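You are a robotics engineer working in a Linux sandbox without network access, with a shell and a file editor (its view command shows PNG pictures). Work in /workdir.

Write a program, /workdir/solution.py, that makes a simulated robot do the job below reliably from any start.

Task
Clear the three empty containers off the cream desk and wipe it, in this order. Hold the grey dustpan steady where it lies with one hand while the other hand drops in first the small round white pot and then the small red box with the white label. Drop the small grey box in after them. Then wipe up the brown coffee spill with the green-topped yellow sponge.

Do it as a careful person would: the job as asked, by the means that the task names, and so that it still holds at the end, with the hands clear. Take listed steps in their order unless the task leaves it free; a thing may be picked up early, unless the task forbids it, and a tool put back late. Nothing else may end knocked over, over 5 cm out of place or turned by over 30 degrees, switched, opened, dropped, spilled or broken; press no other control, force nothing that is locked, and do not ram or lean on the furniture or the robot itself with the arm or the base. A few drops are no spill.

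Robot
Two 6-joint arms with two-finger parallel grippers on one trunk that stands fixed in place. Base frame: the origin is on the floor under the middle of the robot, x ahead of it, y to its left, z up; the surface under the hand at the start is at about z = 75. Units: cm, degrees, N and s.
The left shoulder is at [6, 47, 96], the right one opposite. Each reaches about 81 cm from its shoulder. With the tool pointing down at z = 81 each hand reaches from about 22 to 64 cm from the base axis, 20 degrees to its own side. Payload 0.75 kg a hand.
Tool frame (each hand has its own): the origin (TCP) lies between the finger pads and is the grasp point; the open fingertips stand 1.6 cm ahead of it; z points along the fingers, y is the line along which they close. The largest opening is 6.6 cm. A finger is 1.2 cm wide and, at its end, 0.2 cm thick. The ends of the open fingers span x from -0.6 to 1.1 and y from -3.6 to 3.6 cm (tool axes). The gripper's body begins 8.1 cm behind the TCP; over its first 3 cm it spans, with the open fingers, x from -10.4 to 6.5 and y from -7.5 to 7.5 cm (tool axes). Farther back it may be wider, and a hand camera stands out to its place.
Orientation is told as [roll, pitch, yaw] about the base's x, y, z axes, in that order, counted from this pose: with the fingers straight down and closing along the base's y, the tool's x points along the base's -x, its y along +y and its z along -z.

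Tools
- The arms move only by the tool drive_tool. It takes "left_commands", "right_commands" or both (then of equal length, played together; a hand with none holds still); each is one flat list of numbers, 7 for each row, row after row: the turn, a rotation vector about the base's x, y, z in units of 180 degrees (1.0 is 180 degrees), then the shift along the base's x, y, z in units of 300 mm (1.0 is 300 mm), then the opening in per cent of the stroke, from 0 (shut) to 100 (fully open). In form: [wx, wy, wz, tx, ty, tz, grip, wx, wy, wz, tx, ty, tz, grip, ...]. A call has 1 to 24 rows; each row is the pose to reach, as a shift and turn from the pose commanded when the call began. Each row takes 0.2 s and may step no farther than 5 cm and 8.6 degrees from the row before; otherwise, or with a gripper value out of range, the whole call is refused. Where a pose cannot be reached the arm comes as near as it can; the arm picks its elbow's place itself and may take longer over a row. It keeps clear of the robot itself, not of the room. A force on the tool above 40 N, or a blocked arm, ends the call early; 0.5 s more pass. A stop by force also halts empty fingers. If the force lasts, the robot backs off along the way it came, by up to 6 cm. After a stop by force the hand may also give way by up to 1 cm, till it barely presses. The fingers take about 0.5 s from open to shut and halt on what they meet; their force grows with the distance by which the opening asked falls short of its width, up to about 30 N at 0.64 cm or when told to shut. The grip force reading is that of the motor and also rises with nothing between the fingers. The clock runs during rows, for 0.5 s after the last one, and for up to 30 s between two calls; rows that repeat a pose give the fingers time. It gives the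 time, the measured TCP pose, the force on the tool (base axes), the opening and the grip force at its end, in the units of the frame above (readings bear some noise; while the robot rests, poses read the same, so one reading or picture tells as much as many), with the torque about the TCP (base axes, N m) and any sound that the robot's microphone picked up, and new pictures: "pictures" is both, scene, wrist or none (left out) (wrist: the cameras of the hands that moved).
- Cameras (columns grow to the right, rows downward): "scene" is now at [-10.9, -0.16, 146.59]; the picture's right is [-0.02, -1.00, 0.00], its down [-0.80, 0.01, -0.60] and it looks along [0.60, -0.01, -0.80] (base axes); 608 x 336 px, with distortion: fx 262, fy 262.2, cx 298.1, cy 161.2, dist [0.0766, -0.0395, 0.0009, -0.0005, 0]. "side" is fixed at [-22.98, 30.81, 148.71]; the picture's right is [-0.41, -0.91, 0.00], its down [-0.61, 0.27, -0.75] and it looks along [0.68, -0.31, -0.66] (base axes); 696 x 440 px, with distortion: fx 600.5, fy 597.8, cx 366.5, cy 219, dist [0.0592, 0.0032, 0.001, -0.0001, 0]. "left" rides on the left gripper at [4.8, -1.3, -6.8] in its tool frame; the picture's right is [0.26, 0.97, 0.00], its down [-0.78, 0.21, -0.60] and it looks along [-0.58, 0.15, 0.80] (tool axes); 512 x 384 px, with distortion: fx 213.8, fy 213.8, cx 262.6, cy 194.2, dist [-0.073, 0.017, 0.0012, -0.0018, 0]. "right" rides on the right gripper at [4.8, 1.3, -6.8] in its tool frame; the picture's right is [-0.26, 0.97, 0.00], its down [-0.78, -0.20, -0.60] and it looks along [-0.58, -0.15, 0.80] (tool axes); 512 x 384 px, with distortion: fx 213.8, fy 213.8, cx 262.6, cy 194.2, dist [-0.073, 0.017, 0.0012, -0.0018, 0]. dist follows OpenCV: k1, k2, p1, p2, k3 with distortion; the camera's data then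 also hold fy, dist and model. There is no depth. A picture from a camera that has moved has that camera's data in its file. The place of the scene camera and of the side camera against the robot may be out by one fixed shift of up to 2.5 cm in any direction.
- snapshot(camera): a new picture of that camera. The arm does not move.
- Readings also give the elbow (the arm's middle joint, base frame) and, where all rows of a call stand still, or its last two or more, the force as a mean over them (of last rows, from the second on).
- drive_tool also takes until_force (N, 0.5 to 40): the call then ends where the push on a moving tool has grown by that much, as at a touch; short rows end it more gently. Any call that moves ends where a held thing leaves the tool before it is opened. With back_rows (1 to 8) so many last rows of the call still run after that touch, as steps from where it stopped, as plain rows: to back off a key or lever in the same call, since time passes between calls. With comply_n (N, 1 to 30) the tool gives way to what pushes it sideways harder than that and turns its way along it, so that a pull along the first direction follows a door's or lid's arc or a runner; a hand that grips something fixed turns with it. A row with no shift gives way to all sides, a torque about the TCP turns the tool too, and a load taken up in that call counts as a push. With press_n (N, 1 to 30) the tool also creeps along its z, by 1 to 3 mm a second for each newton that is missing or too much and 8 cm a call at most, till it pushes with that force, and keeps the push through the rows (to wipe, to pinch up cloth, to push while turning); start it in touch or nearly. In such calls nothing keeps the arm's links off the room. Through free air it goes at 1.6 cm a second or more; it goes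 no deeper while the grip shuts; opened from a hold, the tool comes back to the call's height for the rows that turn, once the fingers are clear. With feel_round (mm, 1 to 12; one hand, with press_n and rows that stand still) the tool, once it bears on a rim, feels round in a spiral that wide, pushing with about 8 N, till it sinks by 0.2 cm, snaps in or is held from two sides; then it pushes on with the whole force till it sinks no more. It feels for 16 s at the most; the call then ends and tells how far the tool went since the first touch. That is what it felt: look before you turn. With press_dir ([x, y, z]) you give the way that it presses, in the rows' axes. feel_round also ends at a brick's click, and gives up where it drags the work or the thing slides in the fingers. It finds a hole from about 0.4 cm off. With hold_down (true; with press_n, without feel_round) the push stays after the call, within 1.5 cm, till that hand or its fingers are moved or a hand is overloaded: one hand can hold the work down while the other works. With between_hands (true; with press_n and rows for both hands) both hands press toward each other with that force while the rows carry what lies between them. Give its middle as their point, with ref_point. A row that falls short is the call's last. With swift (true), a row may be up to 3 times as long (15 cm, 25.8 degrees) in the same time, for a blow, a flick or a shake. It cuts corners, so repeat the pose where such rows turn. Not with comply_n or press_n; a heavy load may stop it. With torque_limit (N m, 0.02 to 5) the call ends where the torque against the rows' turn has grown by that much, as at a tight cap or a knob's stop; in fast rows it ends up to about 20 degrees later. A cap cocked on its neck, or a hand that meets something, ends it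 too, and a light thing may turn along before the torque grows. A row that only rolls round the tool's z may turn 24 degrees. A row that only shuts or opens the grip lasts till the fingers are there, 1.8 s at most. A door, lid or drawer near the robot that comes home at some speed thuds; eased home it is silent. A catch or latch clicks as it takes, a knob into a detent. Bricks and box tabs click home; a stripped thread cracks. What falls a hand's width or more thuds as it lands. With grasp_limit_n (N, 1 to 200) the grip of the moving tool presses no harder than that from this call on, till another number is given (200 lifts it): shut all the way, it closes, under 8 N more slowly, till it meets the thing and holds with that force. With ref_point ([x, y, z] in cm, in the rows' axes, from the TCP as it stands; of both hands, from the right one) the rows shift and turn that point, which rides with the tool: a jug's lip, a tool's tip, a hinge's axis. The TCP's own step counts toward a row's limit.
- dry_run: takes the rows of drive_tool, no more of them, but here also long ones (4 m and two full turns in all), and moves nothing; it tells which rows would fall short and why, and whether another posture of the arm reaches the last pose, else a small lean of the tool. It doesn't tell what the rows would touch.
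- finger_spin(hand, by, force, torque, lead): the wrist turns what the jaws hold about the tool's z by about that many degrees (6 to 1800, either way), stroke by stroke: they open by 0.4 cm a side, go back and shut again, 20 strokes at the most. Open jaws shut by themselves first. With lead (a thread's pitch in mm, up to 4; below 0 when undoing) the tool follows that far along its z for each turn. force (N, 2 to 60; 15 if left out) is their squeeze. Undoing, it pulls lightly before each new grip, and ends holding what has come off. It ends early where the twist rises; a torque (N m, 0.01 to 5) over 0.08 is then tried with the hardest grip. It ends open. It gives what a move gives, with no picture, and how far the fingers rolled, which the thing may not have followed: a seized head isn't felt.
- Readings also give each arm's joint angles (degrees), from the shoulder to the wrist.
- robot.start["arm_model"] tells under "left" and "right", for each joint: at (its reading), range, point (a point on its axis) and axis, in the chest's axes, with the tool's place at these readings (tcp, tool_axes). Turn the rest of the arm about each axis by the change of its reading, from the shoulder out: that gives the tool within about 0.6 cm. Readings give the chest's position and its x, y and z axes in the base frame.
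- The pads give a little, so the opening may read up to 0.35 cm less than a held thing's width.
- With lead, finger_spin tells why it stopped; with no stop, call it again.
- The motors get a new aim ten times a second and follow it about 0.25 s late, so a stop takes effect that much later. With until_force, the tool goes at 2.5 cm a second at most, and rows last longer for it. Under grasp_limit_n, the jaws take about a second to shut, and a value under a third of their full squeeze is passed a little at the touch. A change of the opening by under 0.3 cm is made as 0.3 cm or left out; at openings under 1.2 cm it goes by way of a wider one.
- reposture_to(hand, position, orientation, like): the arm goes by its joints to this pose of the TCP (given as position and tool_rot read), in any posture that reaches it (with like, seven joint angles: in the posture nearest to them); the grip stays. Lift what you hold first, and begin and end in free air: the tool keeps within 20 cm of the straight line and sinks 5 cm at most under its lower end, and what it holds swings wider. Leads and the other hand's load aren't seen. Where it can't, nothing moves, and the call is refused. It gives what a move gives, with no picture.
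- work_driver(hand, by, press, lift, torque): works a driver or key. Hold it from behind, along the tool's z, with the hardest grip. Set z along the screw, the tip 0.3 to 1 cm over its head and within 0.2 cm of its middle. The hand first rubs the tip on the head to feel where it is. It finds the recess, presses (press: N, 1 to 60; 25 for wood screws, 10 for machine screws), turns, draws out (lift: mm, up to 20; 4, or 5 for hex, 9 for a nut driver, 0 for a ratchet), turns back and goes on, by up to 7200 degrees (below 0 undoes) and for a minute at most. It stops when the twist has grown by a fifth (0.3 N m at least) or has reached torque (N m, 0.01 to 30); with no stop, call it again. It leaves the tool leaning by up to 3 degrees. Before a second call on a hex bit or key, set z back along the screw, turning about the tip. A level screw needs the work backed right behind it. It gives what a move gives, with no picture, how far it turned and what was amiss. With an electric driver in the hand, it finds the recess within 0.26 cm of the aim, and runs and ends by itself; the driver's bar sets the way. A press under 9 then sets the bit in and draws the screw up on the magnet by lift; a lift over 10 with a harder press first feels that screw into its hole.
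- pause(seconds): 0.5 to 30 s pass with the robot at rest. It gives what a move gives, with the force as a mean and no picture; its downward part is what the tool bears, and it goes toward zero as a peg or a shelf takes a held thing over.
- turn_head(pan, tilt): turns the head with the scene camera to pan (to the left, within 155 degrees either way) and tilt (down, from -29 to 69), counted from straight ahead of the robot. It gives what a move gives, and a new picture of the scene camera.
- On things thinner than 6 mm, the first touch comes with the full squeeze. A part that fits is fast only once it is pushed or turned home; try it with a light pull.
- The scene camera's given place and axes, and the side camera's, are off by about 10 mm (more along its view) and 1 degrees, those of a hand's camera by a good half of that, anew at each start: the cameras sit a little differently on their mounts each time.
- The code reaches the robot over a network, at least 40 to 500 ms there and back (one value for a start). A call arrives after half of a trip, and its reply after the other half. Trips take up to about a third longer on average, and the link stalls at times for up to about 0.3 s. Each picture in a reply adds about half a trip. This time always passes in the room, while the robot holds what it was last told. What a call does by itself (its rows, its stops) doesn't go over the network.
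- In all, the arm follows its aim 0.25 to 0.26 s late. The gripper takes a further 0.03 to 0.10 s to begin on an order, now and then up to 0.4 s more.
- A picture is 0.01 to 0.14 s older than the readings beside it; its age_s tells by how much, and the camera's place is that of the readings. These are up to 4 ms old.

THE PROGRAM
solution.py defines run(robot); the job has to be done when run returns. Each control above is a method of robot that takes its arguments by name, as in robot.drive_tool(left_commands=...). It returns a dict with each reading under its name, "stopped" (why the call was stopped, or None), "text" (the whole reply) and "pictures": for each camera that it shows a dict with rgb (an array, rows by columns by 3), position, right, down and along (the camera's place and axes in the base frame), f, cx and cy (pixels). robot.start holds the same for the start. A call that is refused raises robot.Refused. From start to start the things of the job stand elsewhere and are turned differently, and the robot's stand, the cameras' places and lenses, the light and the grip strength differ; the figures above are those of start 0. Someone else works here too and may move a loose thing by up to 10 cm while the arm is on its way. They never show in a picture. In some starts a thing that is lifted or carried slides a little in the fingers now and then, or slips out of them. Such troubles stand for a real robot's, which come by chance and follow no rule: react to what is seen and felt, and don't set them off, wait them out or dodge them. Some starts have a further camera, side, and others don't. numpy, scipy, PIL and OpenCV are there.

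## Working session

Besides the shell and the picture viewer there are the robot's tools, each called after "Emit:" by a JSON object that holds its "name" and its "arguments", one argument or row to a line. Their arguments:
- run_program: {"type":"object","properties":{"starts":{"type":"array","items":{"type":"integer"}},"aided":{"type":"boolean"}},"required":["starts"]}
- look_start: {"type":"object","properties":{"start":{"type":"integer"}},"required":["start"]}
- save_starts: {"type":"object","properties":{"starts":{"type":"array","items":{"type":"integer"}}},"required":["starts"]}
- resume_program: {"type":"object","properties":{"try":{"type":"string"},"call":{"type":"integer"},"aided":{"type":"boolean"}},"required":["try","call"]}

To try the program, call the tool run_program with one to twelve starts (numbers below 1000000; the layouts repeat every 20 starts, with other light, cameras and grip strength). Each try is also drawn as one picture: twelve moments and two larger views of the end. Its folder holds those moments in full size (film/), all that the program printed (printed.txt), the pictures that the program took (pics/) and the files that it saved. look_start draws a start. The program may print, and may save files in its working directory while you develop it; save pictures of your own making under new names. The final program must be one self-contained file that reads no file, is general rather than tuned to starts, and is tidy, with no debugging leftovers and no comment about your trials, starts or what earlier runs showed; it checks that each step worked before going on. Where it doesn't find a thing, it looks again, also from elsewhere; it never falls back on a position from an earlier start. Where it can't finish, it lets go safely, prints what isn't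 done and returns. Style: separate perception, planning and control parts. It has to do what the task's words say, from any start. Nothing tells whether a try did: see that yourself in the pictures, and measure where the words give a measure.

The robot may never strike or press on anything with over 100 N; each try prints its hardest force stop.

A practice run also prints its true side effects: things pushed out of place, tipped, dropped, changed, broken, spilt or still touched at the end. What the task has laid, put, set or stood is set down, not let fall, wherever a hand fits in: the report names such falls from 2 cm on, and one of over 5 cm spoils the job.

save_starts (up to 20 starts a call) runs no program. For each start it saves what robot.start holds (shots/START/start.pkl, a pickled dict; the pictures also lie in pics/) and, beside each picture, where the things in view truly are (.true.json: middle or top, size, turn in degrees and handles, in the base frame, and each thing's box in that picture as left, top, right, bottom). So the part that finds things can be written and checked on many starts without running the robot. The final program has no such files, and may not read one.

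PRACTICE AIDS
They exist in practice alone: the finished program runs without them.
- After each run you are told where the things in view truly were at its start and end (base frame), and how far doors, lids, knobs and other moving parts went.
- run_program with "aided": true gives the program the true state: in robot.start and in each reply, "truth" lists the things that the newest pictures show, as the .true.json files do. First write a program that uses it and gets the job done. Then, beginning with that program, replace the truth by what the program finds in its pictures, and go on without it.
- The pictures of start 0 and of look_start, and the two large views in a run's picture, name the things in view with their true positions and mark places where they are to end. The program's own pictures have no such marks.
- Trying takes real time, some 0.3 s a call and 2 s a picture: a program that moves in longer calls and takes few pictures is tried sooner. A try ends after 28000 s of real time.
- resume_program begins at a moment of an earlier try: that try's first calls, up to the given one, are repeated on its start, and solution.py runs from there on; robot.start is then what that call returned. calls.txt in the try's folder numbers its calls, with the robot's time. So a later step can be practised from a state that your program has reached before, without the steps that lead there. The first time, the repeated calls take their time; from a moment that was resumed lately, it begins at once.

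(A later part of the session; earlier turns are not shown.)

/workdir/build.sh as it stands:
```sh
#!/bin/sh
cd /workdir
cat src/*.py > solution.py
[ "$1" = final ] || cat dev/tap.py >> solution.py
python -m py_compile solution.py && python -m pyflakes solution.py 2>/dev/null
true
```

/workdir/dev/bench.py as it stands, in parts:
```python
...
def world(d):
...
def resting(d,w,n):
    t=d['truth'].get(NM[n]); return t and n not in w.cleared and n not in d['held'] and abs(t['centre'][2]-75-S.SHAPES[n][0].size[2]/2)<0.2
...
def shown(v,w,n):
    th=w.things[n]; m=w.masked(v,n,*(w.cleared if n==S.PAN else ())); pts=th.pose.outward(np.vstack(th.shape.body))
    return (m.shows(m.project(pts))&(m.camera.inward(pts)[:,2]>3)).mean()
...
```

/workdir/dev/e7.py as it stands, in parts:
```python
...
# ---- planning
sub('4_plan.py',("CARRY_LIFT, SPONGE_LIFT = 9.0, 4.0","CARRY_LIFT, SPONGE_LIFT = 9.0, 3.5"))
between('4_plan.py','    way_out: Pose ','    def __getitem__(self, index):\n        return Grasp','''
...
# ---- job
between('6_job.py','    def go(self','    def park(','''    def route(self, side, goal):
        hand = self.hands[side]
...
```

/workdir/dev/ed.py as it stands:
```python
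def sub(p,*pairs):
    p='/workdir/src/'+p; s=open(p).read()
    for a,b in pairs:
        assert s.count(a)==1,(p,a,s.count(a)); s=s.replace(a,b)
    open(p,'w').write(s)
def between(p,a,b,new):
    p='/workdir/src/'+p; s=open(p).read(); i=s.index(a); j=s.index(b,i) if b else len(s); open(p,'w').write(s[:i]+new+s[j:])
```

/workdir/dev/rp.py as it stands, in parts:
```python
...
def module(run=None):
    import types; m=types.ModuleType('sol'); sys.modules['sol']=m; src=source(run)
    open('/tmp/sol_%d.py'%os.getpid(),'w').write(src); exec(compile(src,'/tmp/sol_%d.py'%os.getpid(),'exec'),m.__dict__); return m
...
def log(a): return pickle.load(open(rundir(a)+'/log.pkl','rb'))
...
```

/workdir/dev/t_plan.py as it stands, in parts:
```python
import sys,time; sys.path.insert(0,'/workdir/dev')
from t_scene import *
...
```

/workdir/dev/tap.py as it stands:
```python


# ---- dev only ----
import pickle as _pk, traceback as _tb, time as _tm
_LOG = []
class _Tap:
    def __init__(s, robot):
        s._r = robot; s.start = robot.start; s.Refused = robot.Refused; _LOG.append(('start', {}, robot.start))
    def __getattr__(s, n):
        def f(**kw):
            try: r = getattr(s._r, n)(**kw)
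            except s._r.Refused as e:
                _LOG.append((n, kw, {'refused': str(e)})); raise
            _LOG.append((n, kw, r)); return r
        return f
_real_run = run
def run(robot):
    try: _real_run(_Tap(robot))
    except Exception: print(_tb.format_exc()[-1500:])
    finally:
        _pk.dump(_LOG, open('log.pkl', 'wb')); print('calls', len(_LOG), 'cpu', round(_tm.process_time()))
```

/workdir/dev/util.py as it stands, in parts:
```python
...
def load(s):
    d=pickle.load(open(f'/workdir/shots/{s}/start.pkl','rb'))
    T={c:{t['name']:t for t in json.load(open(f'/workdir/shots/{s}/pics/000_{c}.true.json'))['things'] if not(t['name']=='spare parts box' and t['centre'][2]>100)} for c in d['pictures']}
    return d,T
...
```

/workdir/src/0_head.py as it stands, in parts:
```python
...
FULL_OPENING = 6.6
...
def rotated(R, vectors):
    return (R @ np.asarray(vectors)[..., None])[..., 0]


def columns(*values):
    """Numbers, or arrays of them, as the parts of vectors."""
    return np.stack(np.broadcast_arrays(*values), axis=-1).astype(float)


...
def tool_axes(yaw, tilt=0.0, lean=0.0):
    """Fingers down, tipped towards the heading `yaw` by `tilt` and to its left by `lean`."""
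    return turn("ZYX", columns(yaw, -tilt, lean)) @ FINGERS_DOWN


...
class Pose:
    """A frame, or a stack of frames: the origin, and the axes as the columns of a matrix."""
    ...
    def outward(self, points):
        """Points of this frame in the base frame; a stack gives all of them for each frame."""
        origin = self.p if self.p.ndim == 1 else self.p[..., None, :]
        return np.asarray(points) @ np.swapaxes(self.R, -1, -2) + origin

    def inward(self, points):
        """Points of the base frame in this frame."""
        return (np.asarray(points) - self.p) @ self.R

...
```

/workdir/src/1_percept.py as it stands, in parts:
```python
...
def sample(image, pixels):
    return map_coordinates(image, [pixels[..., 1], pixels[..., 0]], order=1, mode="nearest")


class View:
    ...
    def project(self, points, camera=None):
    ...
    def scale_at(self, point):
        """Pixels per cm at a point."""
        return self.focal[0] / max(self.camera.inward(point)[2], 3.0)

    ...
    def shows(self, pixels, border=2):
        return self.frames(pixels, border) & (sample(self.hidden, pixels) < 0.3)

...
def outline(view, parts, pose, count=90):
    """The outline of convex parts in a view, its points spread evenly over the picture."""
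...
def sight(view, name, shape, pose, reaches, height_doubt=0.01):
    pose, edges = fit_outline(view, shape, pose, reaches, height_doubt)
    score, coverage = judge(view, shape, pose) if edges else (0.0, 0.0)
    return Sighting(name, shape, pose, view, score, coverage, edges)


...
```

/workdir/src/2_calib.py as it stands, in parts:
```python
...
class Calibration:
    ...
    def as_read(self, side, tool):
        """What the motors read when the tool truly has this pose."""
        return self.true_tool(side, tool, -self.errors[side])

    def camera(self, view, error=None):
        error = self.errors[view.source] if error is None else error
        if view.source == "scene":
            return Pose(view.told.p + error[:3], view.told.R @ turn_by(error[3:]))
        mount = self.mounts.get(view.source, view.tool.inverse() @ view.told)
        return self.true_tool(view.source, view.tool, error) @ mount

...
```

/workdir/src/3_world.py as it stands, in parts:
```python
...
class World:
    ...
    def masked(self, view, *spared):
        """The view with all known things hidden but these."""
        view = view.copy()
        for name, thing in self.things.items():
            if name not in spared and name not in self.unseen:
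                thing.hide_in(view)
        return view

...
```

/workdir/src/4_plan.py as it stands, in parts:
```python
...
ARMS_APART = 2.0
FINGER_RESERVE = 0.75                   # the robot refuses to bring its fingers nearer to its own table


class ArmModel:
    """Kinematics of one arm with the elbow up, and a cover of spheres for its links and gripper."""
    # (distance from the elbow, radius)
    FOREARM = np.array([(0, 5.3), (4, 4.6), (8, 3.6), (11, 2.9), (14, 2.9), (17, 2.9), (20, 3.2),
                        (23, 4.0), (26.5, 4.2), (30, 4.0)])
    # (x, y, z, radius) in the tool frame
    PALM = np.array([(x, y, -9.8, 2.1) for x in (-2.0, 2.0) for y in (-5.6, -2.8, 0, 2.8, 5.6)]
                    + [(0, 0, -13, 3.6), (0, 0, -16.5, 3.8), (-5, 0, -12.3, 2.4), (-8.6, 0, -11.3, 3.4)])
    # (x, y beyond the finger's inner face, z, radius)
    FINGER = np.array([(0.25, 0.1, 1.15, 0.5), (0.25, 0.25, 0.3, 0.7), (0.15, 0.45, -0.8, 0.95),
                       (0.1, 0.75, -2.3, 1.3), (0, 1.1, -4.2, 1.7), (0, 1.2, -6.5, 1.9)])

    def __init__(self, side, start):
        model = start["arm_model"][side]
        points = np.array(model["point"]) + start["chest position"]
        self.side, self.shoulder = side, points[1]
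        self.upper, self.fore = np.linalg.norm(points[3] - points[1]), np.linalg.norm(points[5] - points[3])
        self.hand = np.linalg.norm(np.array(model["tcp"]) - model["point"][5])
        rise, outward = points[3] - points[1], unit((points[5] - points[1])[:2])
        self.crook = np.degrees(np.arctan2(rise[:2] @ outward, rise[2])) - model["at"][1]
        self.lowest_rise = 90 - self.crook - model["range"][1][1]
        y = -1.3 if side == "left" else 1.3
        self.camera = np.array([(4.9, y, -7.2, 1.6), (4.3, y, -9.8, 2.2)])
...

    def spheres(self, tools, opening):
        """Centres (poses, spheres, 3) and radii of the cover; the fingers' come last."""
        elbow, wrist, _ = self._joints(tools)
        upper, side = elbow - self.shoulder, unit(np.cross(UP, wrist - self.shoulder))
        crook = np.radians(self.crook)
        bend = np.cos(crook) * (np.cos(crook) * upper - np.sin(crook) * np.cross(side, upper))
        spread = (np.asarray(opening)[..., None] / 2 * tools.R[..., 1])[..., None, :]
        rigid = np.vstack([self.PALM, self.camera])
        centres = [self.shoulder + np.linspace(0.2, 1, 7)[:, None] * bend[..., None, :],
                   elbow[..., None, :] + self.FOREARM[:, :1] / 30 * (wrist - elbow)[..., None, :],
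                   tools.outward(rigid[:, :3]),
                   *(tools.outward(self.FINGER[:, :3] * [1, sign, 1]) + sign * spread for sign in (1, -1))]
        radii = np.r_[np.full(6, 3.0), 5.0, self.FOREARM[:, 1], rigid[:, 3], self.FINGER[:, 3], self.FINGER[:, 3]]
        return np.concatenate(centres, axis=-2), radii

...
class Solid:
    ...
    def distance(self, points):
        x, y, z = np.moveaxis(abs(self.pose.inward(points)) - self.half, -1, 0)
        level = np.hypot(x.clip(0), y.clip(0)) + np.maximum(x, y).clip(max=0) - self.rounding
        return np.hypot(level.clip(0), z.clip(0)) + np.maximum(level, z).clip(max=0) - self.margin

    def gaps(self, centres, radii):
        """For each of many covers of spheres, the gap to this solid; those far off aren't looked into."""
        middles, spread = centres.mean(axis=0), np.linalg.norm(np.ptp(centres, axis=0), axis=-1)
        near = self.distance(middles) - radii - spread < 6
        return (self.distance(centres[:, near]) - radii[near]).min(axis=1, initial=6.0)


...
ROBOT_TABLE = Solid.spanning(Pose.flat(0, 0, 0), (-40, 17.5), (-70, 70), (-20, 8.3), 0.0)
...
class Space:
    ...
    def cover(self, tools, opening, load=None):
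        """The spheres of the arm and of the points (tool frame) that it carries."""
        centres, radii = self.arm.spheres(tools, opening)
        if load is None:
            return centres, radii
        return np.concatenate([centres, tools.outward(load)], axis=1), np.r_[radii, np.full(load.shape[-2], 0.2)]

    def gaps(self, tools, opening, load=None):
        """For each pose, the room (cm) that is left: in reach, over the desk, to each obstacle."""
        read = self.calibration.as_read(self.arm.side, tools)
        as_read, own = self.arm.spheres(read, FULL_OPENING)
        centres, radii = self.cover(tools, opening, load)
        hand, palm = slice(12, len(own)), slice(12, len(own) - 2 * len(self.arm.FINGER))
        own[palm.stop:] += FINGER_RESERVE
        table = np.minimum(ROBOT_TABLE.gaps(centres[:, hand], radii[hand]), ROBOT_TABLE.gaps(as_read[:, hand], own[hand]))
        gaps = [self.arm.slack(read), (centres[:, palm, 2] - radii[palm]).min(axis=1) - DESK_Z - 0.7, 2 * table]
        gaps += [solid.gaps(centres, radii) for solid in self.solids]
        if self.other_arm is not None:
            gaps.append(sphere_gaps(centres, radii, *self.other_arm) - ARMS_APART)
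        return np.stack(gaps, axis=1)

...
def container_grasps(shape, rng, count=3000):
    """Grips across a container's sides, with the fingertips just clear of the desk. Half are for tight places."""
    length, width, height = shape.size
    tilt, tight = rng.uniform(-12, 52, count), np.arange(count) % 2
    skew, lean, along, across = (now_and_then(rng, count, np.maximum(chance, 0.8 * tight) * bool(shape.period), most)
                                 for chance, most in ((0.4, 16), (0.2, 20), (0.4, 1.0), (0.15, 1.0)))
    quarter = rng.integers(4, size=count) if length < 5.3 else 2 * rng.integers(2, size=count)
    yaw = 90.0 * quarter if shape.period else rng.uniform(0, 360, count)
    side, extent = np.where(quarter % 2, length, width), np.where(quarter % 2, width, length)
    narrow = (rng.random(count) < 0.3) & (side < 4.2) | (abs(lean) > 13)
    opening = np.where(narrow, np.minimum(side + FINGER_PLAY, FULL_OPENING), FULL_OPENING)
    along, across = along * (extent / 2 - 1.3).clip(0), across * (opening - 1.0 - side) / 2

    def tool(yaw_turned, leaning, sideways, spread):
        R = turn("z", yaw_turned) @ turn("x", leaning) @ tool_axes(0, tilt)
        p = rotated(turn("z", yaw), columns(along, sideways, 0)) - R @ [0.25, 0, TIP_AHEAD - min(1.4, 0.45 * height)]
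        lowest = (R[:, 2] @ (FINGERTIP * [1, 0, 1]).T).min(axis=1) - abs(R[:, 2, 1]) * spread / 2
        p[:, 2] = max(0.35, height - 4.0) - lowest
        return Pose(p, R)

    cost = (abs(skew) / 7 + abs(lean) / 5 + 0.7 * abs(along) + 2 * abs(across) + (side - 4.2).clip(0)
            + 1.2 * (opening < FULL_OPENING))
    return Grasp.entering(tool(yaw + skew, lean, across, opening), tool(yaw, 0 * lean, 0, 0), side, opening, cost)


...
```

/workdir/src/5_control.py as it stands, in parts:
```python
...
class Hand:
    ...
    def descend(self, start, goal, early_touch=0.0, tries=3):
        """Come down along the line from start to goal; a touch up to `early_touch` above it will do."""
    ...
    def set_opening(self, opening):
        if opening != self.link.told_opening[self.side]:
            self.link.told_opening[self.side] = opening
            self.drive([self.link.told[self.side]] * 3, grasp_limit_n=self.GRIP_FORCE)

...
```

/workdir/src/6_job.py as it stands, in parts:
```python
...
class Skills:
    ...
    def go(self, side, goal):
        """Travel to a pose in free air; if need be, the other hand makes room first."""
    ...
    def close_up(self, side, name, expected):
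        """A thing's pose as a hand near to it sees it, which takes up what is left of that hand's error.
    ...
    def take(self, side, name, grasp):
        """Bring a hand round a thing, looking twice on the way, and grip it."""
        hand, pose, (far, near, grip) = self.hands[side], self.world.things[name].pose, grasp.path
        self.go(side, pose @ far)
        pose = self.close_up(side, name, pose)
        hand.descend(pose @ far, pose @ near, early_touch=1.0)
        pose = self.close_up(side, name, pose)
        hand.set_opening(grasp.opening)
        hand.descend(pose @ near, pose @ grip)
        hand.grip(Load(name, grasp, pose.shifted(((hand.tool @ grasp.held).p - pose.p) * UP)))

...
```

```bash
cd /workdir && export OMP_NUM_THREADS=1 OPENBLAS_NUM_THREADS=1; ./build.sh; cat > /tmp/fit3.py <<'EOF'
import sys; sys.path.insert(0,'dev')
from rp import *
from scipy.optimize import least_squares
S=module(); arm=S.ArmModel('left',log('15.25')[0][2])
D=np.loadtxt(glob.glob('runs/018_start25/**/lim.txt',recursive=True)[0]); E=np.array([[float(v) for v in l.split()] for l in open('runs/017_start25/printed.txt') if l[0].isdigit()])
D=np.vstack([D,np.c_[E[:,:4],np.full(len(E),77),E[:,4]]]); D=D[(D[:,5]>20.2)&(D[:,5]<26.3)]
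T=S.Pose(S.columns(D[:,5]-0.05,8,D[:,4]),S.tool_axes(D[:,1],D[:,2],D[:,3]))
c,r=arm.spheres(T,D[:,0]); g=S.ROBOT_TABLE.distance(c)-r; palm=g[:,12:-12].min(1); fin=g[:,-12:].min(1)
def gap(q):
    out=[]
    for h in np.arange(0,8.1,.5):
        for sx,w in((1,0.76+q[0]*h),(-1,0.26+q[1]*h)):
            for sy in(1,-1):
                p=S.columns(sx*w,sy*(D[:,0]/2+0.2+q[2 if sx>0 else 3]*h),1.6-h); out.append(S.ROBOT_TABLE.distance(T.p+S.rotated(T.R,p)))
    return np.min(out,0)-q[4]
m=palm>0.4
q=least_squares(lambda q:gap(q)[m],[.25,.3,.4,.4,.2],loss='soft_l1',f_scale=.1).x; print(q.round(2),gap(q)[m].std())
for i in np.argsort(D[:,1]): print(D[i],f'fin {fin[i]:.2f} palm {palm[i]:.2f} fit {gap(q)[i]:.2f}')
EOF
python /tmp/fit3.py
```

```text
[0.18 0.35 0.42 0.38 0.13] 0.20144872937246386
[ 5.000e+00 -1.338e+02  1.740e+01 -1.000e-01  7.700e+01  2.210e+01] fin 1.13 palm 1.76 fit -0.14
[   5.  -132.3   12.1  -13.5   77.    21.4] fin 0.98 palm 2.92 fit 0.02
[   5.  -129.     2.1  -12.    77.    22.3] fin 1.10 palm 1.86 fit -0.01
[   5.  -124.9   11.9    0.8   81.    21.8] fin 0.58 palm 4.94 fit 0.16
[   5.  -123.9   28.9   -7.2   77.    21.3] fin 0.77 palm 2.18 fit 0.09
[   5.  -122.1    8.9  -17.9   79.    21.3] fin 0.74 palm 4.84 fit 0.18
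[   5.  -119.7    4.2   -2.2   77.    23.1] fin 0.91 palm 1.75 fit -0.22
[   5.  -115.7    4.   -16.5   81.    21.2] fin 0.47 palm 6.24 fit 0.15
[   5.  -115.4   21.9  -13.6   79.    21.3] fin 0.59 palm 3.98 fit 0.23
[   5.  -114.2   21.7   -3.3   81.    21.5] fin 0.23 palm 4.46 fit 0.13
[   5.  -112.6   -4.8   -4.4   77.    23.2] fin 0.63 palm 1.60 fit -0.38
[   5.  -112.    12.     2.6   79.    23. ] fin 0.55 palm 2.70 fit 0.15
[   5.  -109.7   10.9  -15.2   77.    21.7] fin 0.53 palm 2.85 fit 0.11
[   5.  -108.8    9.8   -0.6   81.    21.9] fin 0.16 palm 4.90 fit 0.04
[   5.  -108.7   15.2    2.4   77.    23.1] fin 0.42 palm 0.62 fit -0.31
[   5.  -105.8   14.   -13.9   81.    21.1] fin 0.11 palm 5.21 fit 0.02
[   5.  -103.5   10.7  -10.3   79.    21.9] fin 0.18 palm 3.91 fit 0.16
[   5.  -102.5    6.1   -3.5   77.    22.8] fin 0.32 palm 1.60 fit -0.27
[   5.  -102.4    9.7   -4.    77.    22.6] fin 0.26 palm 1.44 fit -0.29
[   5.  -102.    20.4   -4.3   77.    22.4] fin 0.27 palm 0.74 fit -0.11
[  5.  -99.8   5.3  -0.2  81.   22.1] fin 0.11 palm 4.52 fit 0.16
[  5.  -99.1  14.2 -17.4  81.   21. ] fin 0.04 palm 4.84 fit 0.04
[  5.  -97.9  -1.3  -4.7  77.   22.8] fin 0.26 palm 1.78 fit -0.16
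[  5.  -94.4  15.5  -0.4  79.   22.7] fin -0.02 palm 2.55 fit -0.11
[  6.6 -92.   10.  -10.   77.   22.8] fin -0.02 palm 2.03 fit -0.16
[  4.5 -92.   10.  -10.   77.   21.8] fin 0.01 palm 1.76 fit -0.13
[  5.  -89.4  22.5 -11.8  77.   21.9] fin -0.03 palm 0.87 fit -0.33
[  5.  -88.9  21.4 -14.9  79.   21.7] fin 0.05 palm 3.06 fit 0.13
[  5.  -88.8  28.3 -15.   81.   21.5] fin 0.12 palm 3.15 fit 0.16
[  5.  -86.2   6.5  -1.4  81.   22.2] fin 0.14 palm 3.75 fit 0.10
[  5.  -81.   -4.1  -3.9  77.   22.9] fin 0.36 palm 1.70 fit -0.21
[  5.  -80.7   4.1  -0.4  79.   23.2] fin 0.38 palm 2.76 fit 0.07
[  5.  -77.7  22.2  -5.1  77.   23.3] fin 0.27 palm 0.34 fit -0.69
[  4.5 -77.   30.  -10.   77.   23.9] fin 1.45 palm 0.07 fit 0.50
[  6.6 -77.   30.  -10.   77.   23.9] fin 0.42 palm 0.07 fit -0.53
[  6.6 -77.   10.  -10.   77.   23.5] fin 0.55 palm 1.96 fit -0.12
[  4.5 -77.   10.    0.   77.   23.4] fin 0.34 palm 0.90 fit -0.50
[  4.5 -77.   10.  -10.   77.   22.5] fin 0.56 palm 1.73 fit -0.11
[  6.6 -77.   10.  -20.   77.   22.5] fin 0.41 palm 2.74 fit 0.08
[  6.6 -77.   10.    0.   77.   24.4] fin 0.31 palm 0.96 fit -0.50
[  4.5 -77.   10.  -20.   77.   21.5] fin 0.38 palm 2.19 fit 0.05
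[  5.  -76.1  23.2   2.2  77.   26.2] fin 2.32 palm 0.18 fit 1.36
[  5.  -68.   24.2 -12.1  77.   23.3] fin 0.67 palm 0.60 fit -0.45
[  5.  -67.5  13.9 -12.2  81.   22. ] fin 0.44 palm 2.63 fit 0.17
[  5.  -63.1  13.4 -14.9  77.   22.9] fin 0.99 palm 1.36 fit 0.04
[  5.  -62.5  22.7  -2.1  79.   24.3] fin 1.19 palm 0.90 fit 0.01
[  4.5 -62.   10.  -10.   77.   23. ] fin 1.04 palm 0.96 fit -0.11
[  6.6 -62.   10.  -10.   77.   23.9] fin 1.05 palm 1.86 fit 0.02
[  5.  -59.8   1.7 -16.3  77.   22.4] fin 1.11 palm 1.46 fit 0.37
[  5.  -58.   18.9  -1.5  81.   23. ] fin 0.79 palm 1.46 fit 0.21
[  5.  -56.9  -2.8  -0.7  77.   23.4] fin 1.10 palm 1.02 fit -0.08
[  5.  -53.3  17.1  -1.   77.   24.4] fin 0.92 palm 0.24 fit -0.41
[  5.  -48.3  -3.6  -6.9  81.   21.4] fin 0.43 palm 3.73 fit 0.08
[  5.  -48.2  19.1  -7.5  79.   23.8] fin 1.29 palm 0.05 fit 0.33
[  5.  -48.1  23.9   0.6  77.   26.2] fin 2.20 palm -0.22 fit 0.94
```

```bash
cd /workdir && export OMP_NUM_THREADS=1 OPENBLAS_NUM_THREADS=1; cat >> /tmp/fit3.py <<'EOF'
print('----')
def model(q):
    rows=[(0.25,0.1,1.15,0.5),(0.25,0.25,0.3,0.7),(0.15,0.45,-0.8,0.95)]
    for k,z in enumerate((-2.3,-4.2,-6.2)): a,b,y,r=q[4*k:4*k+4]; rows+=[(a,y,z,r),(b,y,z,r)]
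    return np.array(rows)
def gap2(q):
    S.ArmModel.FINGER=model(q); c,r=arm.spheres(T,D[:,0]); return (S.ROBOT_TABLE.distance(c)-r)[:,-18:].min(1)
q0=np.array([-.75,.58,.88,1.1,-1.05,.55,1.25,1.5,-1.1,.6,1.3,1.6])
q=least_squares(lambda q:np.r_[gap2(q)[m]-0.15,0.25*(q-q0)],q0).x; print(model(q).round(2)); g=gap2(q); print(g[m].std(),np.sort(g[m]).round(2)); print(g[~m].round(2))
EOF
python /tmp/fit3.py | sed -n '/----/,$p'
```

```text
----
[[ 0.25  0.1   1.15  0.5 ]
 [ 0.25  0.25  0.3   0.7 ]
 [ 0.15  0.45 -0.8   0.95]
 [-0.99  0.68 -2.3   1.24]
 [ 0.83  0.68 -2.3   1.24]
 [-1.7   1.33 -4.2   1.31]
 [ 1.82  1.33 -4.2   1.31]
 [-1.39  1.07 -6.2   1.91]
 [ 1.84  1.07 -6.2   1.91]]
0.08794512299710347 [-0.04 -0.    0.03  0.03  0.03  0.04  0.04  0.06  0.06  0.08  0.09  0.09
  0.09  0.09  0.1   0.1   0.1   0.11  0.11  0.11  0.11  0.13  0.13  0.14
  0.14  0.14  0.15  0.15  0.15  0.15  0.18  0.18  0.18  0.2   0.21  0.21
  0.22  0.23  0.23  0.23  0.24  0.25  0.25  0.26  0.29  0.29  0.3   0.39]
[0.02 2.07 1.24 0.01 0.19 0.17 1.19]
```

```bash
cd /workdir && export OMP_NUM_THREADS=1 OPENBLAS_NUM_THREADS=1; python - <<'EOF'
import sys; sys.path.insert(0,'dev')
from rp import *
for d in sorted(glob.glob('runs/015_*')):
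    L=pickle.load(open(d+'/log.pkl','rb')); last=None; out=''
    for i,(m,k,r) in enumerate(L):
        for t in r.get('truth',[]) if isinstance(r,dict) else []:
            if t['name']=='dustpan':
                p=np.r_[t['centre'],t['yaw']]
                if last is None or np.linalg.norm(p[:3]-last[:3])>0.35 or abs(p[3]-last[3])>1.5:
                    if last is not None: out+=f' {i}:{(p-last).round(1)}'
                    last=p
    print(d[-2:],out)
EOF
awk '/^ 2[5-9] |^ [3-9][0-9] /' runs/015_start21/trace.txt | grep -v "descend" | cut -c1-150
```

```text
21  37:[-0.5  0.5  0.  -3. ] 38:[-0.4 -0.1  0.   1. ] 39:[-0.5  0.4  0.   3. ] 43:[-0.3  0.2  0.   1. ]
23  52:[0.  0.4 0.  0. ]
24 
25 
26  132:[ 0.1  0.4  0.  -1. ]
27 
28 
29 
30  108:[-0.1 -0.6  0.   2. ]
31 
32  115:[-0.2  0.4  0.  -1. ]
33  37:[-0.2 -0.6  0.   2. ]
 26 r n11 t  77  23.5 -30.9  91.8 lag -0.1 -0.1  1.2 F -1 1 8 op 6.59 g0 go<take  
 37 r n 3 t  92  23.6 -29.4  80.4 lag  0.0 -0.1  1.0 F -1 -1 4 op 2.58 g9 set_opening<grip  
 38 r n 1 t  94  23.4 -29.6  80.4 lag -0.2 -0.4  0.5 F 4 3 -8 op 2.55 g9 hold_pan<clear  
 39 l n18 t  99  56.4  12.8  87.8 lag -0.6  0.1 -0.3 F -16 10 1 op 6.59 g0 go<take  
 50 l n 3 t 114  58.5  10.3  78.0 lag -0.3  0.3 -0.1 F -3 2 4 op 3.27 g10 set_opening<grip  
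 51 l n 6 t 116  58.1  10.4  86.3 lag -0.7  0.4 -3.0 F -1 1 -9 op 3.27 g10 rise<clear  
 52 l n14 t 120  34.0 -16.1  88.9 lag -0.1  0.3 -0.5 F -13 26 -1 op 3.29 g10 go<clear  
 59 l n 3 t 130  34.1 -16.4  79.0 lag -0.3  0.4 -0.3 F -12 24 4 op 4.88 g0 set_opening<let_go  
 60 l n 6 t 132  34.1 -16.2  86.6 lag -0.4  0.6 -3.6 F -1 2 -9 op 4.88 g0 rise<withdraw  
 61 l n 3 t 133  34.1 -16.3  87.1 lag -0.3  0.5 -3.2 F -2 5 -7 op 6.57 g0 set_opening<withdraw  
 64 l n12 t 139  33.4  13.7  86.1 lag -0.4 -0.0 -0.6 F 10 -9 -6 op 6.57 g0 go<take  
 75 l n 3 t 155  32.6  10.4  76.7 lag -0.2  0.3  0.3 F -2 3 6 op 3.40 g10 set_opening<grip  
 76 l n 6 t 157  32.4  10.7  86.7 lag -0.5  0.5 -1.2 F -2 1 -9 op 3.40 g9 rise<clear  
 77 l n11 t 161  38.8 -12.6  87.4 lag -0.1  0.1 -0.5 F -9 14 -0 op 3.40 g10 go<clear  
 83 l n 3 t 170  38.8 -12.7  77.6 lag -0.0  0.5 -0.3 F -9 18 4 op 5.02 g0 set_opening<let_go  
 84 l n 6 t 172  38.6 -12.5  85.5 lag -0.3  0.7 -3.4 F -1 3 -8 op 5.02 g0 rise<withdraw  
 85 l n 3 t 174  38.7 -12.6  85.9 lag -0.1  0.6 -3.0 F 11 -18 -6 op 6.59 g0 set_opening<withdraw  
 87 r n 3 t 176  23.2 -29.6  80.5 lag -0.3 -0.3  0.6 F -2 2 -4 op 3.67 g0 set_opening<let_go  
 88 r n 6 t 178  23.1 -29.7  91.8 lag -0.5 -0.4 -0.0 F 1 2 -10 op 3.67 g0 rise<withdraw  
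 89 r n 3 t 180  23.2 -29.7  91.9 lag -0.4 -0.5  0.1 F 0 3 -10 op 6.57 g0 set_opening<withdraw  
 90 r n10 t 183  24.2 -34.6 114.0 lag -0.2 -0.3  0.5 F -7 -5 -12 op 6.57 g0 go<park  
 92 l n15 t 188  63.8  15.3  83.9 lag -0.6  0.1 -2.9 F 30 -16 -3 op 6.59 g0 go<take  
```

```bash
cd /workdir && export OMP_NUM_THREADS=1 OPENBLAS_NUM_THREADS=1; python - <<'EOF'
import sys; sys.path.insert(0,'dev')
from rp import *
L=log('15.21')
for i,(m,k,r) in enumerate(L):
    if 33<=i<=46 or i in (52,60,75,86,87,88,90):
        t=[t for t in r.get('truth',[]) if t['name']=='dustpan']
        print(i,r.get('t'),t and (t[0]['centre'],t[0]['yaw']),r.get('right_position'),r.get('right_tool_rot'),r.get('right_opening'),r.get('right_force'))
EOF
grep -n "dustp" runs/015_start21/trace.txt | cut -c1-170; ls runs/015_start21/ runs/015_start21/film
```

```text
33 84.4 ([33.8, -19.6, 78.2], 47.0) [23.59, -29.75, 83.16] [13.8, -17.3, 44.2] 6.59 [1.6, 0.0, 6.7]
34 85.6 ([33.8, -19.6, 78.2], 47.0) [23.67, -29.63, 82.13] [14.1, -17.2, 44.0] 6.59 [2.4, 0.9, 7.4]
35 86.8 ([33.8, -19.6, 78.2], 47.0) [23.79, -29.47, 80.81] [13.7, -17.2, 43.8] 6.59 [3.6, -0.6, 5.1]
36 88.1 ([33.8, -19.6, 78.2], 47.0) [23.57, -29.36, 80.42] [13.9, -16.9, 44.1] 6.59 [-2.1, 0.3, 4.2]
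37 92.5 ([33.3, -19.1, 78.2], 44.0) [23.6, -29.38, 80.41] [14.1, -17.0, 43.8] 2.58 [-1.0, -0.6, 4.1]
38 93.8 ([32.9, -19.2, 78.2], 45.0) [23.41, -29.62, 80.37] [14.0, -16.0, 43.7] 2.55 [3.6, 3.3, -7.7]
39 98.6 ([32.4, -18.8, 78.2], 48.0) [23.25, -29.65, 80.38] [14.1, -16.0, 43.9] 2.51 [3.3, 2.1, -7.3]
40 None ([32.3, -18.7, 78.3], 48.0) None None None None
41 100.6 ([32.3, -18.7, 78.2], 48.0) [23.25, -29.66, 80.39] [14.1, -16.0, 43.9] 2.49 [2.6, 4.1, -7.3]
42 101.8 ([32.2, -18.7, 78.2], 49.0) [23.2, -29.67, 80.39] [14.0, -15.9, 44.1] 2.49 [1.6, 0.8, -7.0]
43 103.1 ([32.1, -18.6, 78.2], 49.0) [23.2, -29.68, 80.4] [14.0, -15.9, 44.2] 2.47 [1.8, 2.5, -7.3]
44 104.3 ([32.2, -18.5, 78.3], 49.0) [23.29, -29.57, 80.44] [14.2, -16.2, 43.7] 2.45 [9.2, 3.7, -3.6]
45 None ([32.2, -18.6, 78.3], 49.0) None None None None
46 106.2 ([32.2, -18.6, 78.3], 49.0) [23.27, -29.62, 80.42] [14.1, -16.2, 43.9] 2.45 [1.2, 1.3, -5.2]
52 119.9 ([32.2, -18.6, 78.3], 49.0) [23.26, -29.6, 80.46] [14.1, -16.2, 43.8] 2.45 [0.2, 0.1, -3.8]
60 131.7 ([32.2, -18.6, 78.3], 49.0) [23.26, -29.59, 80.48] [14.2, -16.2, 43.8] 2.47 [1.1, 0.4, -1.5]
75 154.7 ([32.2, -18.5, 78.3], 49.0) [23.27, -29.57, 80.5] [14.2, -16.2, 43.7] 2.47 [1.0, 0.2, -2.4]
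86 None ([32.2, -18.5, 78.3], 49.0) None None None None
87 176.1 ([32.2, -18.5, 78.2], 49.0) [23.23, -29.59, 80.51] [14.2, -16.1, 43.8] 3.67 [-2.5, 1.9, -3.9]
88 178.3 ([32.2, -18.5, 78.2], 49.0) [23.11, -29.69, 91.77] [14.6, -15.2, 43.8] 3.67 [1.0, 1.8, -9.9]
90 183.0 ([32.2, -18.5, 78.2], 49.0) [24.22, -34.6, 113.98] [3.1, -2.4, 33.2] 6.57 [-6.6, -5.4, -12.5]
5:[5] place scene dustp e+0.3,-2.6,-0.0,-0 s0.71 c1.00  
21:[23] BA 1.9s white e+0.7,-0.0,+0.0,+0 | grey  e+1.0,-0.1,+0.0,-1 | spong e+0.8,+0.0,+0.0,-0 | red b e+0.6,-0.1,+0.0,+2 | dustp e+0.2,-0.3,+0.0,-0
26:[23] BA 1.8s white e+0.7,-0.0,+0.0,+0 | grey  e+1.0,-0.0,+0.0,-1 | spong e+0.8,+0.1,+0.0,-0 | red b e+0.5,-0.1,+0.0,+2 | dustp e+0.2,-0.3,+0.0,-0
31:[23] BA 1.7s white e+0.6,-0.0,+0.0,+0 | grey  e+0.8,+0.0,+0.0,-1 | spong e+0.6,+0.1,+0.0,+0 | red b e+0.4,-0.1,+0.0,+2 | dustp e+0.2,-0.3,+0.0,+0
36:[23] BA 1.7s white e+0.6,-0.0,+0.0,+0 | grey  e+0.8,+0.0,+0.0,-1 | spong e+0.6,+0.1,+0.0,-0 | red b e+0.4,-0.0,+0.0,+2 | dustp e+0.2,-0.3,+0.0,+0
41:[23] BA 1.8s white e+0.7,-0.0,+0.0,+0 | grey  e+0.9,-0.1,+0.0,-1 | spong e+0.7,+0.0,+0.0,-0 | red b e+0.4,-0.1,+0.0,+1 | dustp e+0.2,-0.4,+0.0,-0
46:[23] BA 1.8s white e+0.6,-0.0,+0.0,+0 | grey  e+0.9,-0.1,+0.0,-1 | spong e+0.7,+0.0,+0.0,-0 | red b e+0.4,-0.1,+0.0,+1 | dustp e+0.2,-0.3,+0.0,-0
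86:[63] place scene dustp e+0.1,-0.4,+0.0,-0 s0.78 c0.79  
runs/015_start21/:
calls.txt
film
film.png
log.pkl
marked
pics
printed.txt
solution.py
trace.txt

runs/015_start21/film:
00_0s.png
01_23s.png
02_47s.png
03_77s.png
04_88s.png
05_114s.png
06_135s.png
07_172s.png
08_206s.png
09_230s.png
10_273s.png
11_306s.png
```

```bash
cd /workdir && export OMP_NUM_THREADS=1 OPENBLAS_NUM_THREADS=1; cat > /tmp/e3.py <<'EOF'
import sys; sys.path.insert(0,'/workdir/dev')
from ed import *
sub('4_plan.py',
('''FINGER_RESERVE = 0.75                   # the robot refuses to bring its fingers nearer to its own table
''',''),
('''(0, 1.1, -4.2, 1.7), (0, 1.2, -6.5, 1.9)])
''','''(0, 1.1, -4.2, 1.7), (0, 1.2, -6.5, 1.9)])
    # The stouter finger by which the robot keeps clear of its own table
    GUARDED_FINGER = np.array([(0.25, 0.25, 0.3, 1.2)] + [(sign * x, y, z, radius) for sign in (1, -1) for x, y, z, radius
                              in ((0.9, 0.7, -2.3, 1.7), (1.75, 1.3, -4.2, 1.8), (1.7, 1.1, -6.2, 2.35))])
'''),
('''    def spheres(self, tools, opening):''','''    def spheres(self, tools, opening, finger=FINGER):'''),
('''                   *(tools.outward(self.FINGER[:, :3] * [1, sign, 1]) + sign * spread for sign in (1, -1))]
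        radii = np.r_[np.full(6, 3.0), 5.0, self.FOREARM[:, 1], rigid[:, 3], self.FINGER[:, 3], self.FINGER[:, 3]]''',
'''                   *(tools.outward(finger[:, :3] * [1, sign, 1]) + sign * spread for sign in (1, -1))]
        radii = np.r_[np.full(6, 3.0), 5.0, self.FOREARM[:, 1], rigid[:, 3], finger[:, 3], finger[:, 3]]'''),
('''        as_read, own = self.arm.spheres(read, FULL_OPENING)
        centres, radii = self.cover(tools, opening, load)
        hand, palm = slice(12, len(own)), slice(12, len(own) - 2 * len(self.arm.FINGER))
        own[palm.stop:] += FINGER_RESERVE
        table = np.minimum(ROBOT_TABLE.gaps(centres[:, hand], radii[hand]), ROBOT_TABLE.gaps(as_read[:, hand], own[hand]))
''','''        guarded, guarded_radii = self.arm.spheres(read, opening, self.arm.GUARDED_FINGER)
        centres, radii = self.cover(tools, opening, load)
        palm = slice(12, len(guarded_radii) - 2 * len(self.arm.GUARDED_FINGER))
        table = np.minimum(ROBOT_TABLE.gaps(centres[:, 12:], radii[12:]),
                           ROBOT_TABLE.gaps(guarded[:, 12:], guarded_radii[12:]))
'''),
('''(side < 4.2) | (abs(lean) > 13)
''','''(side < 4.2)
'''),
('''    narrow = (rng.random(count) < 0.3) &''','''    narrow = (rng.random(count) < 0.3 + 0.3 * tight) &'''),
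('''((0.4, 16), (0.2, 20), (0.4, 1.0), (0.15, 1.0)))''','''((0.4, 16), (0.2, 1.0), (0.4, 1.0), (0.15, 1.0)))'''),
('''    along, across = along * (extent / 2 - 1.3).clip(0), across * (opening - 1.0 - side) / 2
''','''    along, across = along * (extent / 2 - 1.3).clip(0), across * (opening - 1.0 - side) / 2
    lean *= np.degrees(2 * min(height - 0.8, 1.6) / (opening + side))       # the higher fingertip must still catch
'''))
sub('6_job.py',
('''        self.go(side, pose @ far)
        pose = self.close_up(side, name, pose)
''','''        self.go(side, pose @ far)
        hand.set_opening(grasp.opening)
        pose = self.close_up(side, name, pose)
'''),
('''        pose = self.close_up(side, name, pose)
        hand.set_opening(grasp.opening)
        hand.descend(pose @ near''','''        pose = self.close_up(side, name, pose)
        hand.descend(pose @ near'''))
EOF
python /tmp/e3.py; ./build.sh; python dev/t_plan.py 2>&1 | cut -c1-200 > /tmp/plans.txt; grep -A3 "^5 \|^0 \|^1 " /tmp/plans.txt; grep -c . /tmp/plans.txt; grep '!!!' /tmp/plans.txt; grep -o "total [0-9]*" /tmp/plans.txt | tr '\n' ' '; grep "gre" /tmp/plans.txt | cut -c1-62
```

```text
0 hold right [ 38 -33  15   0] x-11 c0.3 total 15  r11
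   whi l c0.4+3.0 [ 54 -13  11   0] op6.6 -> [ 60 -15  13   0] [8.8 8.3 0.9] 15 10 t5
   red l c1.1+2.7 [ 40 -54  27   0] op6.6 -> [ 65 -20  27   0] [4.3 2.7 1.7] 10 11 t2
   gre l c1.5+5.8 [59 34 24  0] op6.6 -> [71 10 42  0] [ 6.1 -3.9  1.4] 14 14 t1 | spo left c1.3 [ 44 -14   0   0] 15 n54 6 z3.5
1 hold right [28 -3 14 26] x-11 c1.8 total 24  r11
   whi l c1.3+4.4 [64 -9 20  0] op6.6 -> [64 15 20  0] [2.2 8.5 0.8] 19 15 t4
   red l c0.5+3.8 [ 45 -46  13   0] op6.6 -> [ 63 -22  31   0] [7.9 6.5 1.9] 14 8 t2
   gre l c3.8+4.4 [68 -7 29  0] op6.6 -> [70 10 43  0] [ 7.3 -1.2  1.9] 15 14 t1 | spo left c0.4 [ 53 -40   0   0] 17 n54 10 z3.5
--
5 hold right [ 53 -45  15  12] x-15 c1.9 total 20  r13
   whi l c0.8+2.9 [50 31 28  0] op6.6 -> [67 11 34  0] [7.1 0.7 1.1] 13 11 t4
   red l c4.8+2.0 [ 43  -9  10 -12] op5.0 -> [61 20 10  0] [ 7.6 -6.2  0.8] 12 9 t2
   gre r c3.6+2.0 [68 27 35  0] op6.6 -> [35 41 35  0] [6.3 6.6 0.8] 19 15 t2 | spo left c0.2 [ 54 -25   0   0] 17 n52 9 z3.5
76
total 15 total 24 total 9 total 26 total 20 total 32 total 31 total 37 total 18 total 17 total 21 total 17 total 20 total 44 total 28 total 13 total 20 total 22 total 13 total 31    gre l c1.5+5.8 [59 34 24  0] op6.6 -> [71 10 42  0] [ 6.1 -
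   gre l c3.8+4.4 [68 -7 29  0] op6.6 -> [70 10 43  0] [ 7.3 -
   gre l c2.4+1.7 [64 35 26  0] op6.6 -> [ 64 -22  26   0] [5.
   gre r c7.2+2.5 [ 71 -14  41   3] op6.6 -> [43 42 34  0] [ 6
   gre r c3.6+2.0 [68 27 35  0] op6.6 -> [35 41 35  0] [6.3 6.
   gre l c7.9+10.2 [ 69 -29  38  11] op6.6 -> [ 68 -29  39   0
   gre r c7.4+2.1 [ 69  39  28 -13] op5.5 -> [47 26 23  0] [ 5
   gre r c5.3+3.3 [ 69 -46  36   7] op6.6 -> [ 33 -44  29   0]
   gre l c2.7+4.8 [64  2 31  0] op6.6 -> [64 31 23  0] [ 3.  -
   gre r c1.2+1.5 [ 65 -22  22   1] op6.6 -> [46 29 22  0] [7.
   gre l c0.7+3.3 [61 36 23  0] op6.6 -> [66  3 23  0] [ 3.  -
   gre l c6.3+3.3 [67 49 38 -9] op6.6 -> [70  2 38  0] [7.3 2.
   gre l c3.5+10.3 [63 58 37  0] op6.6 -> [70  4 37  0] [6.1 6
   gre l c5.9+8.4 [ 64 -13  22  12] op6.6 -> [ 68 -16  41   0]
   gre l c4.2+2.5 [ 67 -11  26   7] op6.6 -> [66 -2 26  0] [ 2
   gre l c2.4+7.4 [67  1 30  0] op6.6 -> [69  4 34  0] [3.  0.
   gre l c3.5+5.9 [69 19 38  0] op6.6 -> [69 -4 38  0] [ 8.1 -
   gre l c1.6+2.1 [ 63 -38  23   0] op6.6 -> [66 -5 23  0] [ 4
   gre r c3.3+3.2 [70  4 40  0] op6.6 -> [46 30 35  0] [ 8.1 -
```

```bash
cd /workdir && export OMP_NUM_THREADS=1 OPENBLAS_NUM_THREADS=1; cat > dev/t_col.py <<'EOF'
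import sys; sys.path.insert(0,'/workdir/dev')
from bench import *
def one(f):
    R=[]
    for d in pickle.load(open(f,'rb')):
        if d['corner'] is None: continue
        v,w=world(d)
        # geometric desk level
        pts=S.columns(*np.meshgrid(np.arange(1,42,1.5),np.arange(-47,-1,1.5)),75).reshape(-1,3)+np.r_[w.corner,0]; m=w.masked(v); px=m.project(pts); ok=m.shows(px)&(v.camera.inward(pts)[:,2]>3)
        geo=[np.median(S.sample(i,px[ok])) if ok.sum()>20 else np.nan for i in(v.light,v.redness,v.blueness)]
        for n in (S.POT,S.GREY_BOX):
            if not resting(d,w,n) or shown(v,w,n)<0.9: continue
            th=w.things[n]; dist=np.linalg.norm(v.camera.inward(th.middle))
            if v.source!='scene' and dist>40: continue
            m=w.masked(v,n); s=S.sight(m,n,th.shape,th.pose,(0.9,0.6,0.4,0.2),0.01 if v.source=='scene' else .4)
            if np.linalg.norm(s.pose.p-th.pose.p)>1.3: continue
            line=S.outline(m,th.shape.parts,s.pose); inner=v.project(s.pose.outward(line.middles+0.75*(line.points-line.middles))); out=line.pixels+line.normals*(max(.25*v.scale_at(s.pose.p),2)+2)*1.5
            f=lambda p:[np.percentile(S.sample(i,p),[15,50,85]) for i in(v.light,v.redness,v.blueness)]
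            R.append((n,'scene' if v.source=='scene' else 'near' if dist<22 else 'far',np.r_[np.ravel(f(inner)),np.ravel(f(out)),geo,s.score],f"{d['run']}/{d['call']}"))
    return R
if __name__=='__main__':
    from multiprocessing import Pool
    with Pool(2) as p: R=sum(p.map(one,sorted(glob.glob('/workdir/data/*.pkl')),1),[])
    pickle.dump(R,open('/tmp/col.pkl','wb')); np.set_printoptions(precision=2,suppress=True,linewidth=170)
    for k in sorted({r[:2] for r in R}):
        X=np.array([r[2] for r in R if r[:2]==k]); print(k,len(X))
        for nm,c in (('in L15',X[:,0]),('in L85',X[:,2]),('in L85-out',X[:,2]-X[:,10]),('in L85-geo',X[:,2]-X[:,18]),('in B15-out',X[:,6]-X[:,16]),('in B50-out',X[:,7]-X[:,16]),('outL15',X[:,9]),('outL50',X[:,10]),('outB85-50',X[:,17]-X[:,16]),('geoL',X[:,18]),('geoB',X[:,20]),('score',X[:,21])):
            print(f'   {nm:11s}',np.nanpercentile(c,[0,3,15,50,85,97,100]))
EOF
python dev/t_col.py
```

```text
('grey box', 'far') 61
   in L15      [-1.14 -1.11 -1.03 -0.88 -0.74 -0.62 -0.54]
   in L85      [-0.61 -0.59 -0.52 -0.47 -0.41 -0.34 -0.31]
   in L85-out  [-0.43 -0.4  -0.37 -0.31 -0.21 -0.12 -0.06]
   in L85-geo  [-0.62 -0.56 -0.5  -0.45 -0.39 -0.32 -0.31]
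   in B15-out  [0.   0.   0.06 0.16 0.2  0.22 0.24]
   in B50-out  [0.18 0.19 0.21 0.23 0.25 0.26 0.27]
   outL15      [-1.6  -1.54 -1.46 -0.4  -0.24 -0.14 -0.12]
   outL50      [-0.32 -0.32 -0.28 -0.18 -0.1  -0.04 -0.  ]
   outB85-50   [0.01 0.01 0.01 0.03 0.16 0.22 0.24]
   geoL        [-0.1  -0.09 -0.05 -0.02  0.    0.01  0.03]
   geoB        [-0.06 -0.03 -0.02 -0.01 -0.    0.01  0.03]
   score       [0.31 0.49 0.66 0.82 0.92 1.   1.05]
('grey box', 'near') 47
   in L15      [-1.26 -1.13 -0.95 -0.75 -0.52 -0.39 -0.38]
   in L85      [-0.64 -0.59 -0.51 -0.45 -0.34 -0.18 -0.11]
   in L85-out  [-0.46 -0.44 -0.39 -0.29 -0.19 -0.05  0.42]
   in L85-geo  [-0.63 -0.62 -0.55 -0.47 -0.34 -0.31 -0.13]
   in B15-out  [-0.1  -0.05  0.06  0.15  0.18  0.22  0.23]
   in B50-out  [0.15 0.16 0.19 0.22 0.26 0.27 0.27]
   outL15      [-1.53 -1.46 -1.35 -0.39 -0.2  -0.04 -0.02]
   outL50      [-0.53 -0.46 -0.25 -0.14 -0.04  0.1   0.11]
   outB85-50   [0.01 0.02 0.03 0.05 0.11 0.2  0.25]
   geoL        [-0.12 -0.04 -0.02  0.03  0.09  0.15  0.16]
   geoB        [-0.07 -0.03 -0.02 -0.01  0.01  0.03  0.03]
   score       [0.12 0.13 0.53 0.83 0.98 1.06 1.07]
('grey box', 'scene') 69
   in L15      [-0.91 -0.9  -0.86 -0.77 -0.68 -0.66 -0.63]
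   in L85      [-0.6  -0.59 -0.49 -0.42 -0.36 -0.33 -0.3 ]
   in L85-out  [-0.41 -0.4  -0.38 -0.32 -0.21 -0.18 -0.16]
   in L85-geo  [-0.58 -0.57 -0.47 -0.4  -0.35 -0.34 -0.33]
   in B15-out  [0.   0.01 0.06 0.09 0.12 0.13 0.14]
   in B50-out  [0.1  0.12 0.13 0.15 0.17 0.17 0.18]
   outL15      [-1.59 -1.43 -1.38 -1.03 -0.23 -0.11 -0.02]
   outL50      [-0.41 -0.36 -0.28 -0.07 -0.02  0.01  0.04]
   outB85-50   [0.01 0.01 0.01 0.03 0.18 0.24 0.26]
   geoL        [-0.13 -0.06 -0.05 -0.02  0.02  0.05  0.06]
   geoB        [-0.05 -0.05 -0.04 -0.02 -0.01  0.01  0.02]
   score       [0.51 0.58 0.63 0.72 0.79 0.89 0.91]
('white pot', 'far') 55
   in L15      [-0.83 -0.77 -0.55 -0.39 -0.25 -0.09 -0.02]
   in L85      [-0.1  -0.08  0.01  0.08  0.16  0.22  0.27]
   in L85-out  [0.08 0.09 0.12 0.16 0.24 0.28 0.33]
   in L85-geo  [-0.07 -0.03  0.02  0.11  0.17  0.23  0.25]
   in B15-out  [-0.17 -0.14 -0.1  -0.02  0.09  0.12  0.13]
   in B50-out  [-0.05  0.01  0.06  0.14  0.18  0.19  0.21]
   outL15      [-1.22 -0.58 -0.44 -0.35 -0.26 -0.1  -0.1 ]
   outL50      [-0.32 -0.28 -0.18 -0.11 -0.    0.1   0.13]
   outB85-50   [0.01 0.01 0.01 0.03 0.05 0.06 0.06]
   geoL        [-0.08 -0.07 -0.04 -0.02  0.    0.02  0.03]
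   geoB        [-0.04 -0.04 -0.03 -0.01 -0.    0.01  0.03]
   score       [0.4  0.5  0.6  0.72 0.82 0.88 0.95]
('white pot', 'near') 36
   in L15      [-0.6  -0.51 -0.46 -0.36 -0.22 -0.21 -0.18]
   in L85      [-0.23 -0.14 -0.1   0.05  0.1   0.19  0.21]
   in L85-out  [-0.17 -0.09  0.04  0.13  0.21  0.23  0.25]
   in L85-geo  [-0.31 -0.2  -0.08  0.07  0.16  0.25  0.28]
   in B15-out  [-0.19 -0.16 -0.1  -0.03  0.11  0.13  0.16]
   in B50-out  [-0.02 -0.02  0.04  0.09  0.19  0.2   0.21]
   outL15      [-0.66 -0.52 -0.47 -0.37 -0.3  -0.25 -0.25]
   outL50      [-0.22 -0.21 -0.13 -0.09 -0.04  0.05  0.08]
   outB85-50   [0.01 0.01 0.02 0.04 0.08 0.1  0.11]
   geoL        [-0.12 -0.11 -0.08 -0.02  0.03  0.07  0.08]
   geoB        [-0.02 -0.02 -0.02 -0.01 -0.    0.01  0.02]
   score       [0.36 0.37 0.52 0.68 0.85 0.89 0.9 ]
('white pot', 'scene') 60
   in L15      [-0.49 -0.45 -0.34 -0.28 -0.23 -0.2  -0.19]
   in L85      [0.04 0.04 0.07 0.11 0.14 0.16 0.18]
   in L85-out  [0.09 0.09 0.11 0.13 0.17 0.21 0.23]
   in L85-geo  [0.07 0.07 0.09 0.11 0.14 0.17 0.17]
   in B15-out  [-0.02 -0.01  0.    0.03  0.05  0.06  0.07]
   in B50-out  [0.11 0.11 0.12 0.13 0.13 0.14 0.14]
   outL15      [-0.39 -0.39 -0.36 -0.16 -0.02  0.01  0.02]
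   outL50      [-0.14 -0.13 -0.1  -0.02  0.03  0.04  0.05]
   outB85-50   [0.01 0.01 0.01 0.02 0.02 0.03 0.03]
   geoL        [-0.06 -0.05 -0.05 -0.01  0.01  0.05  0.06]
   geoB        [-0.05 -0.05 -0.04 -0.03 -0.02 -0.01 -0.  ]
   score       [0.79 0.8  0.82 0.85 0.87 0.89 0.89]
```

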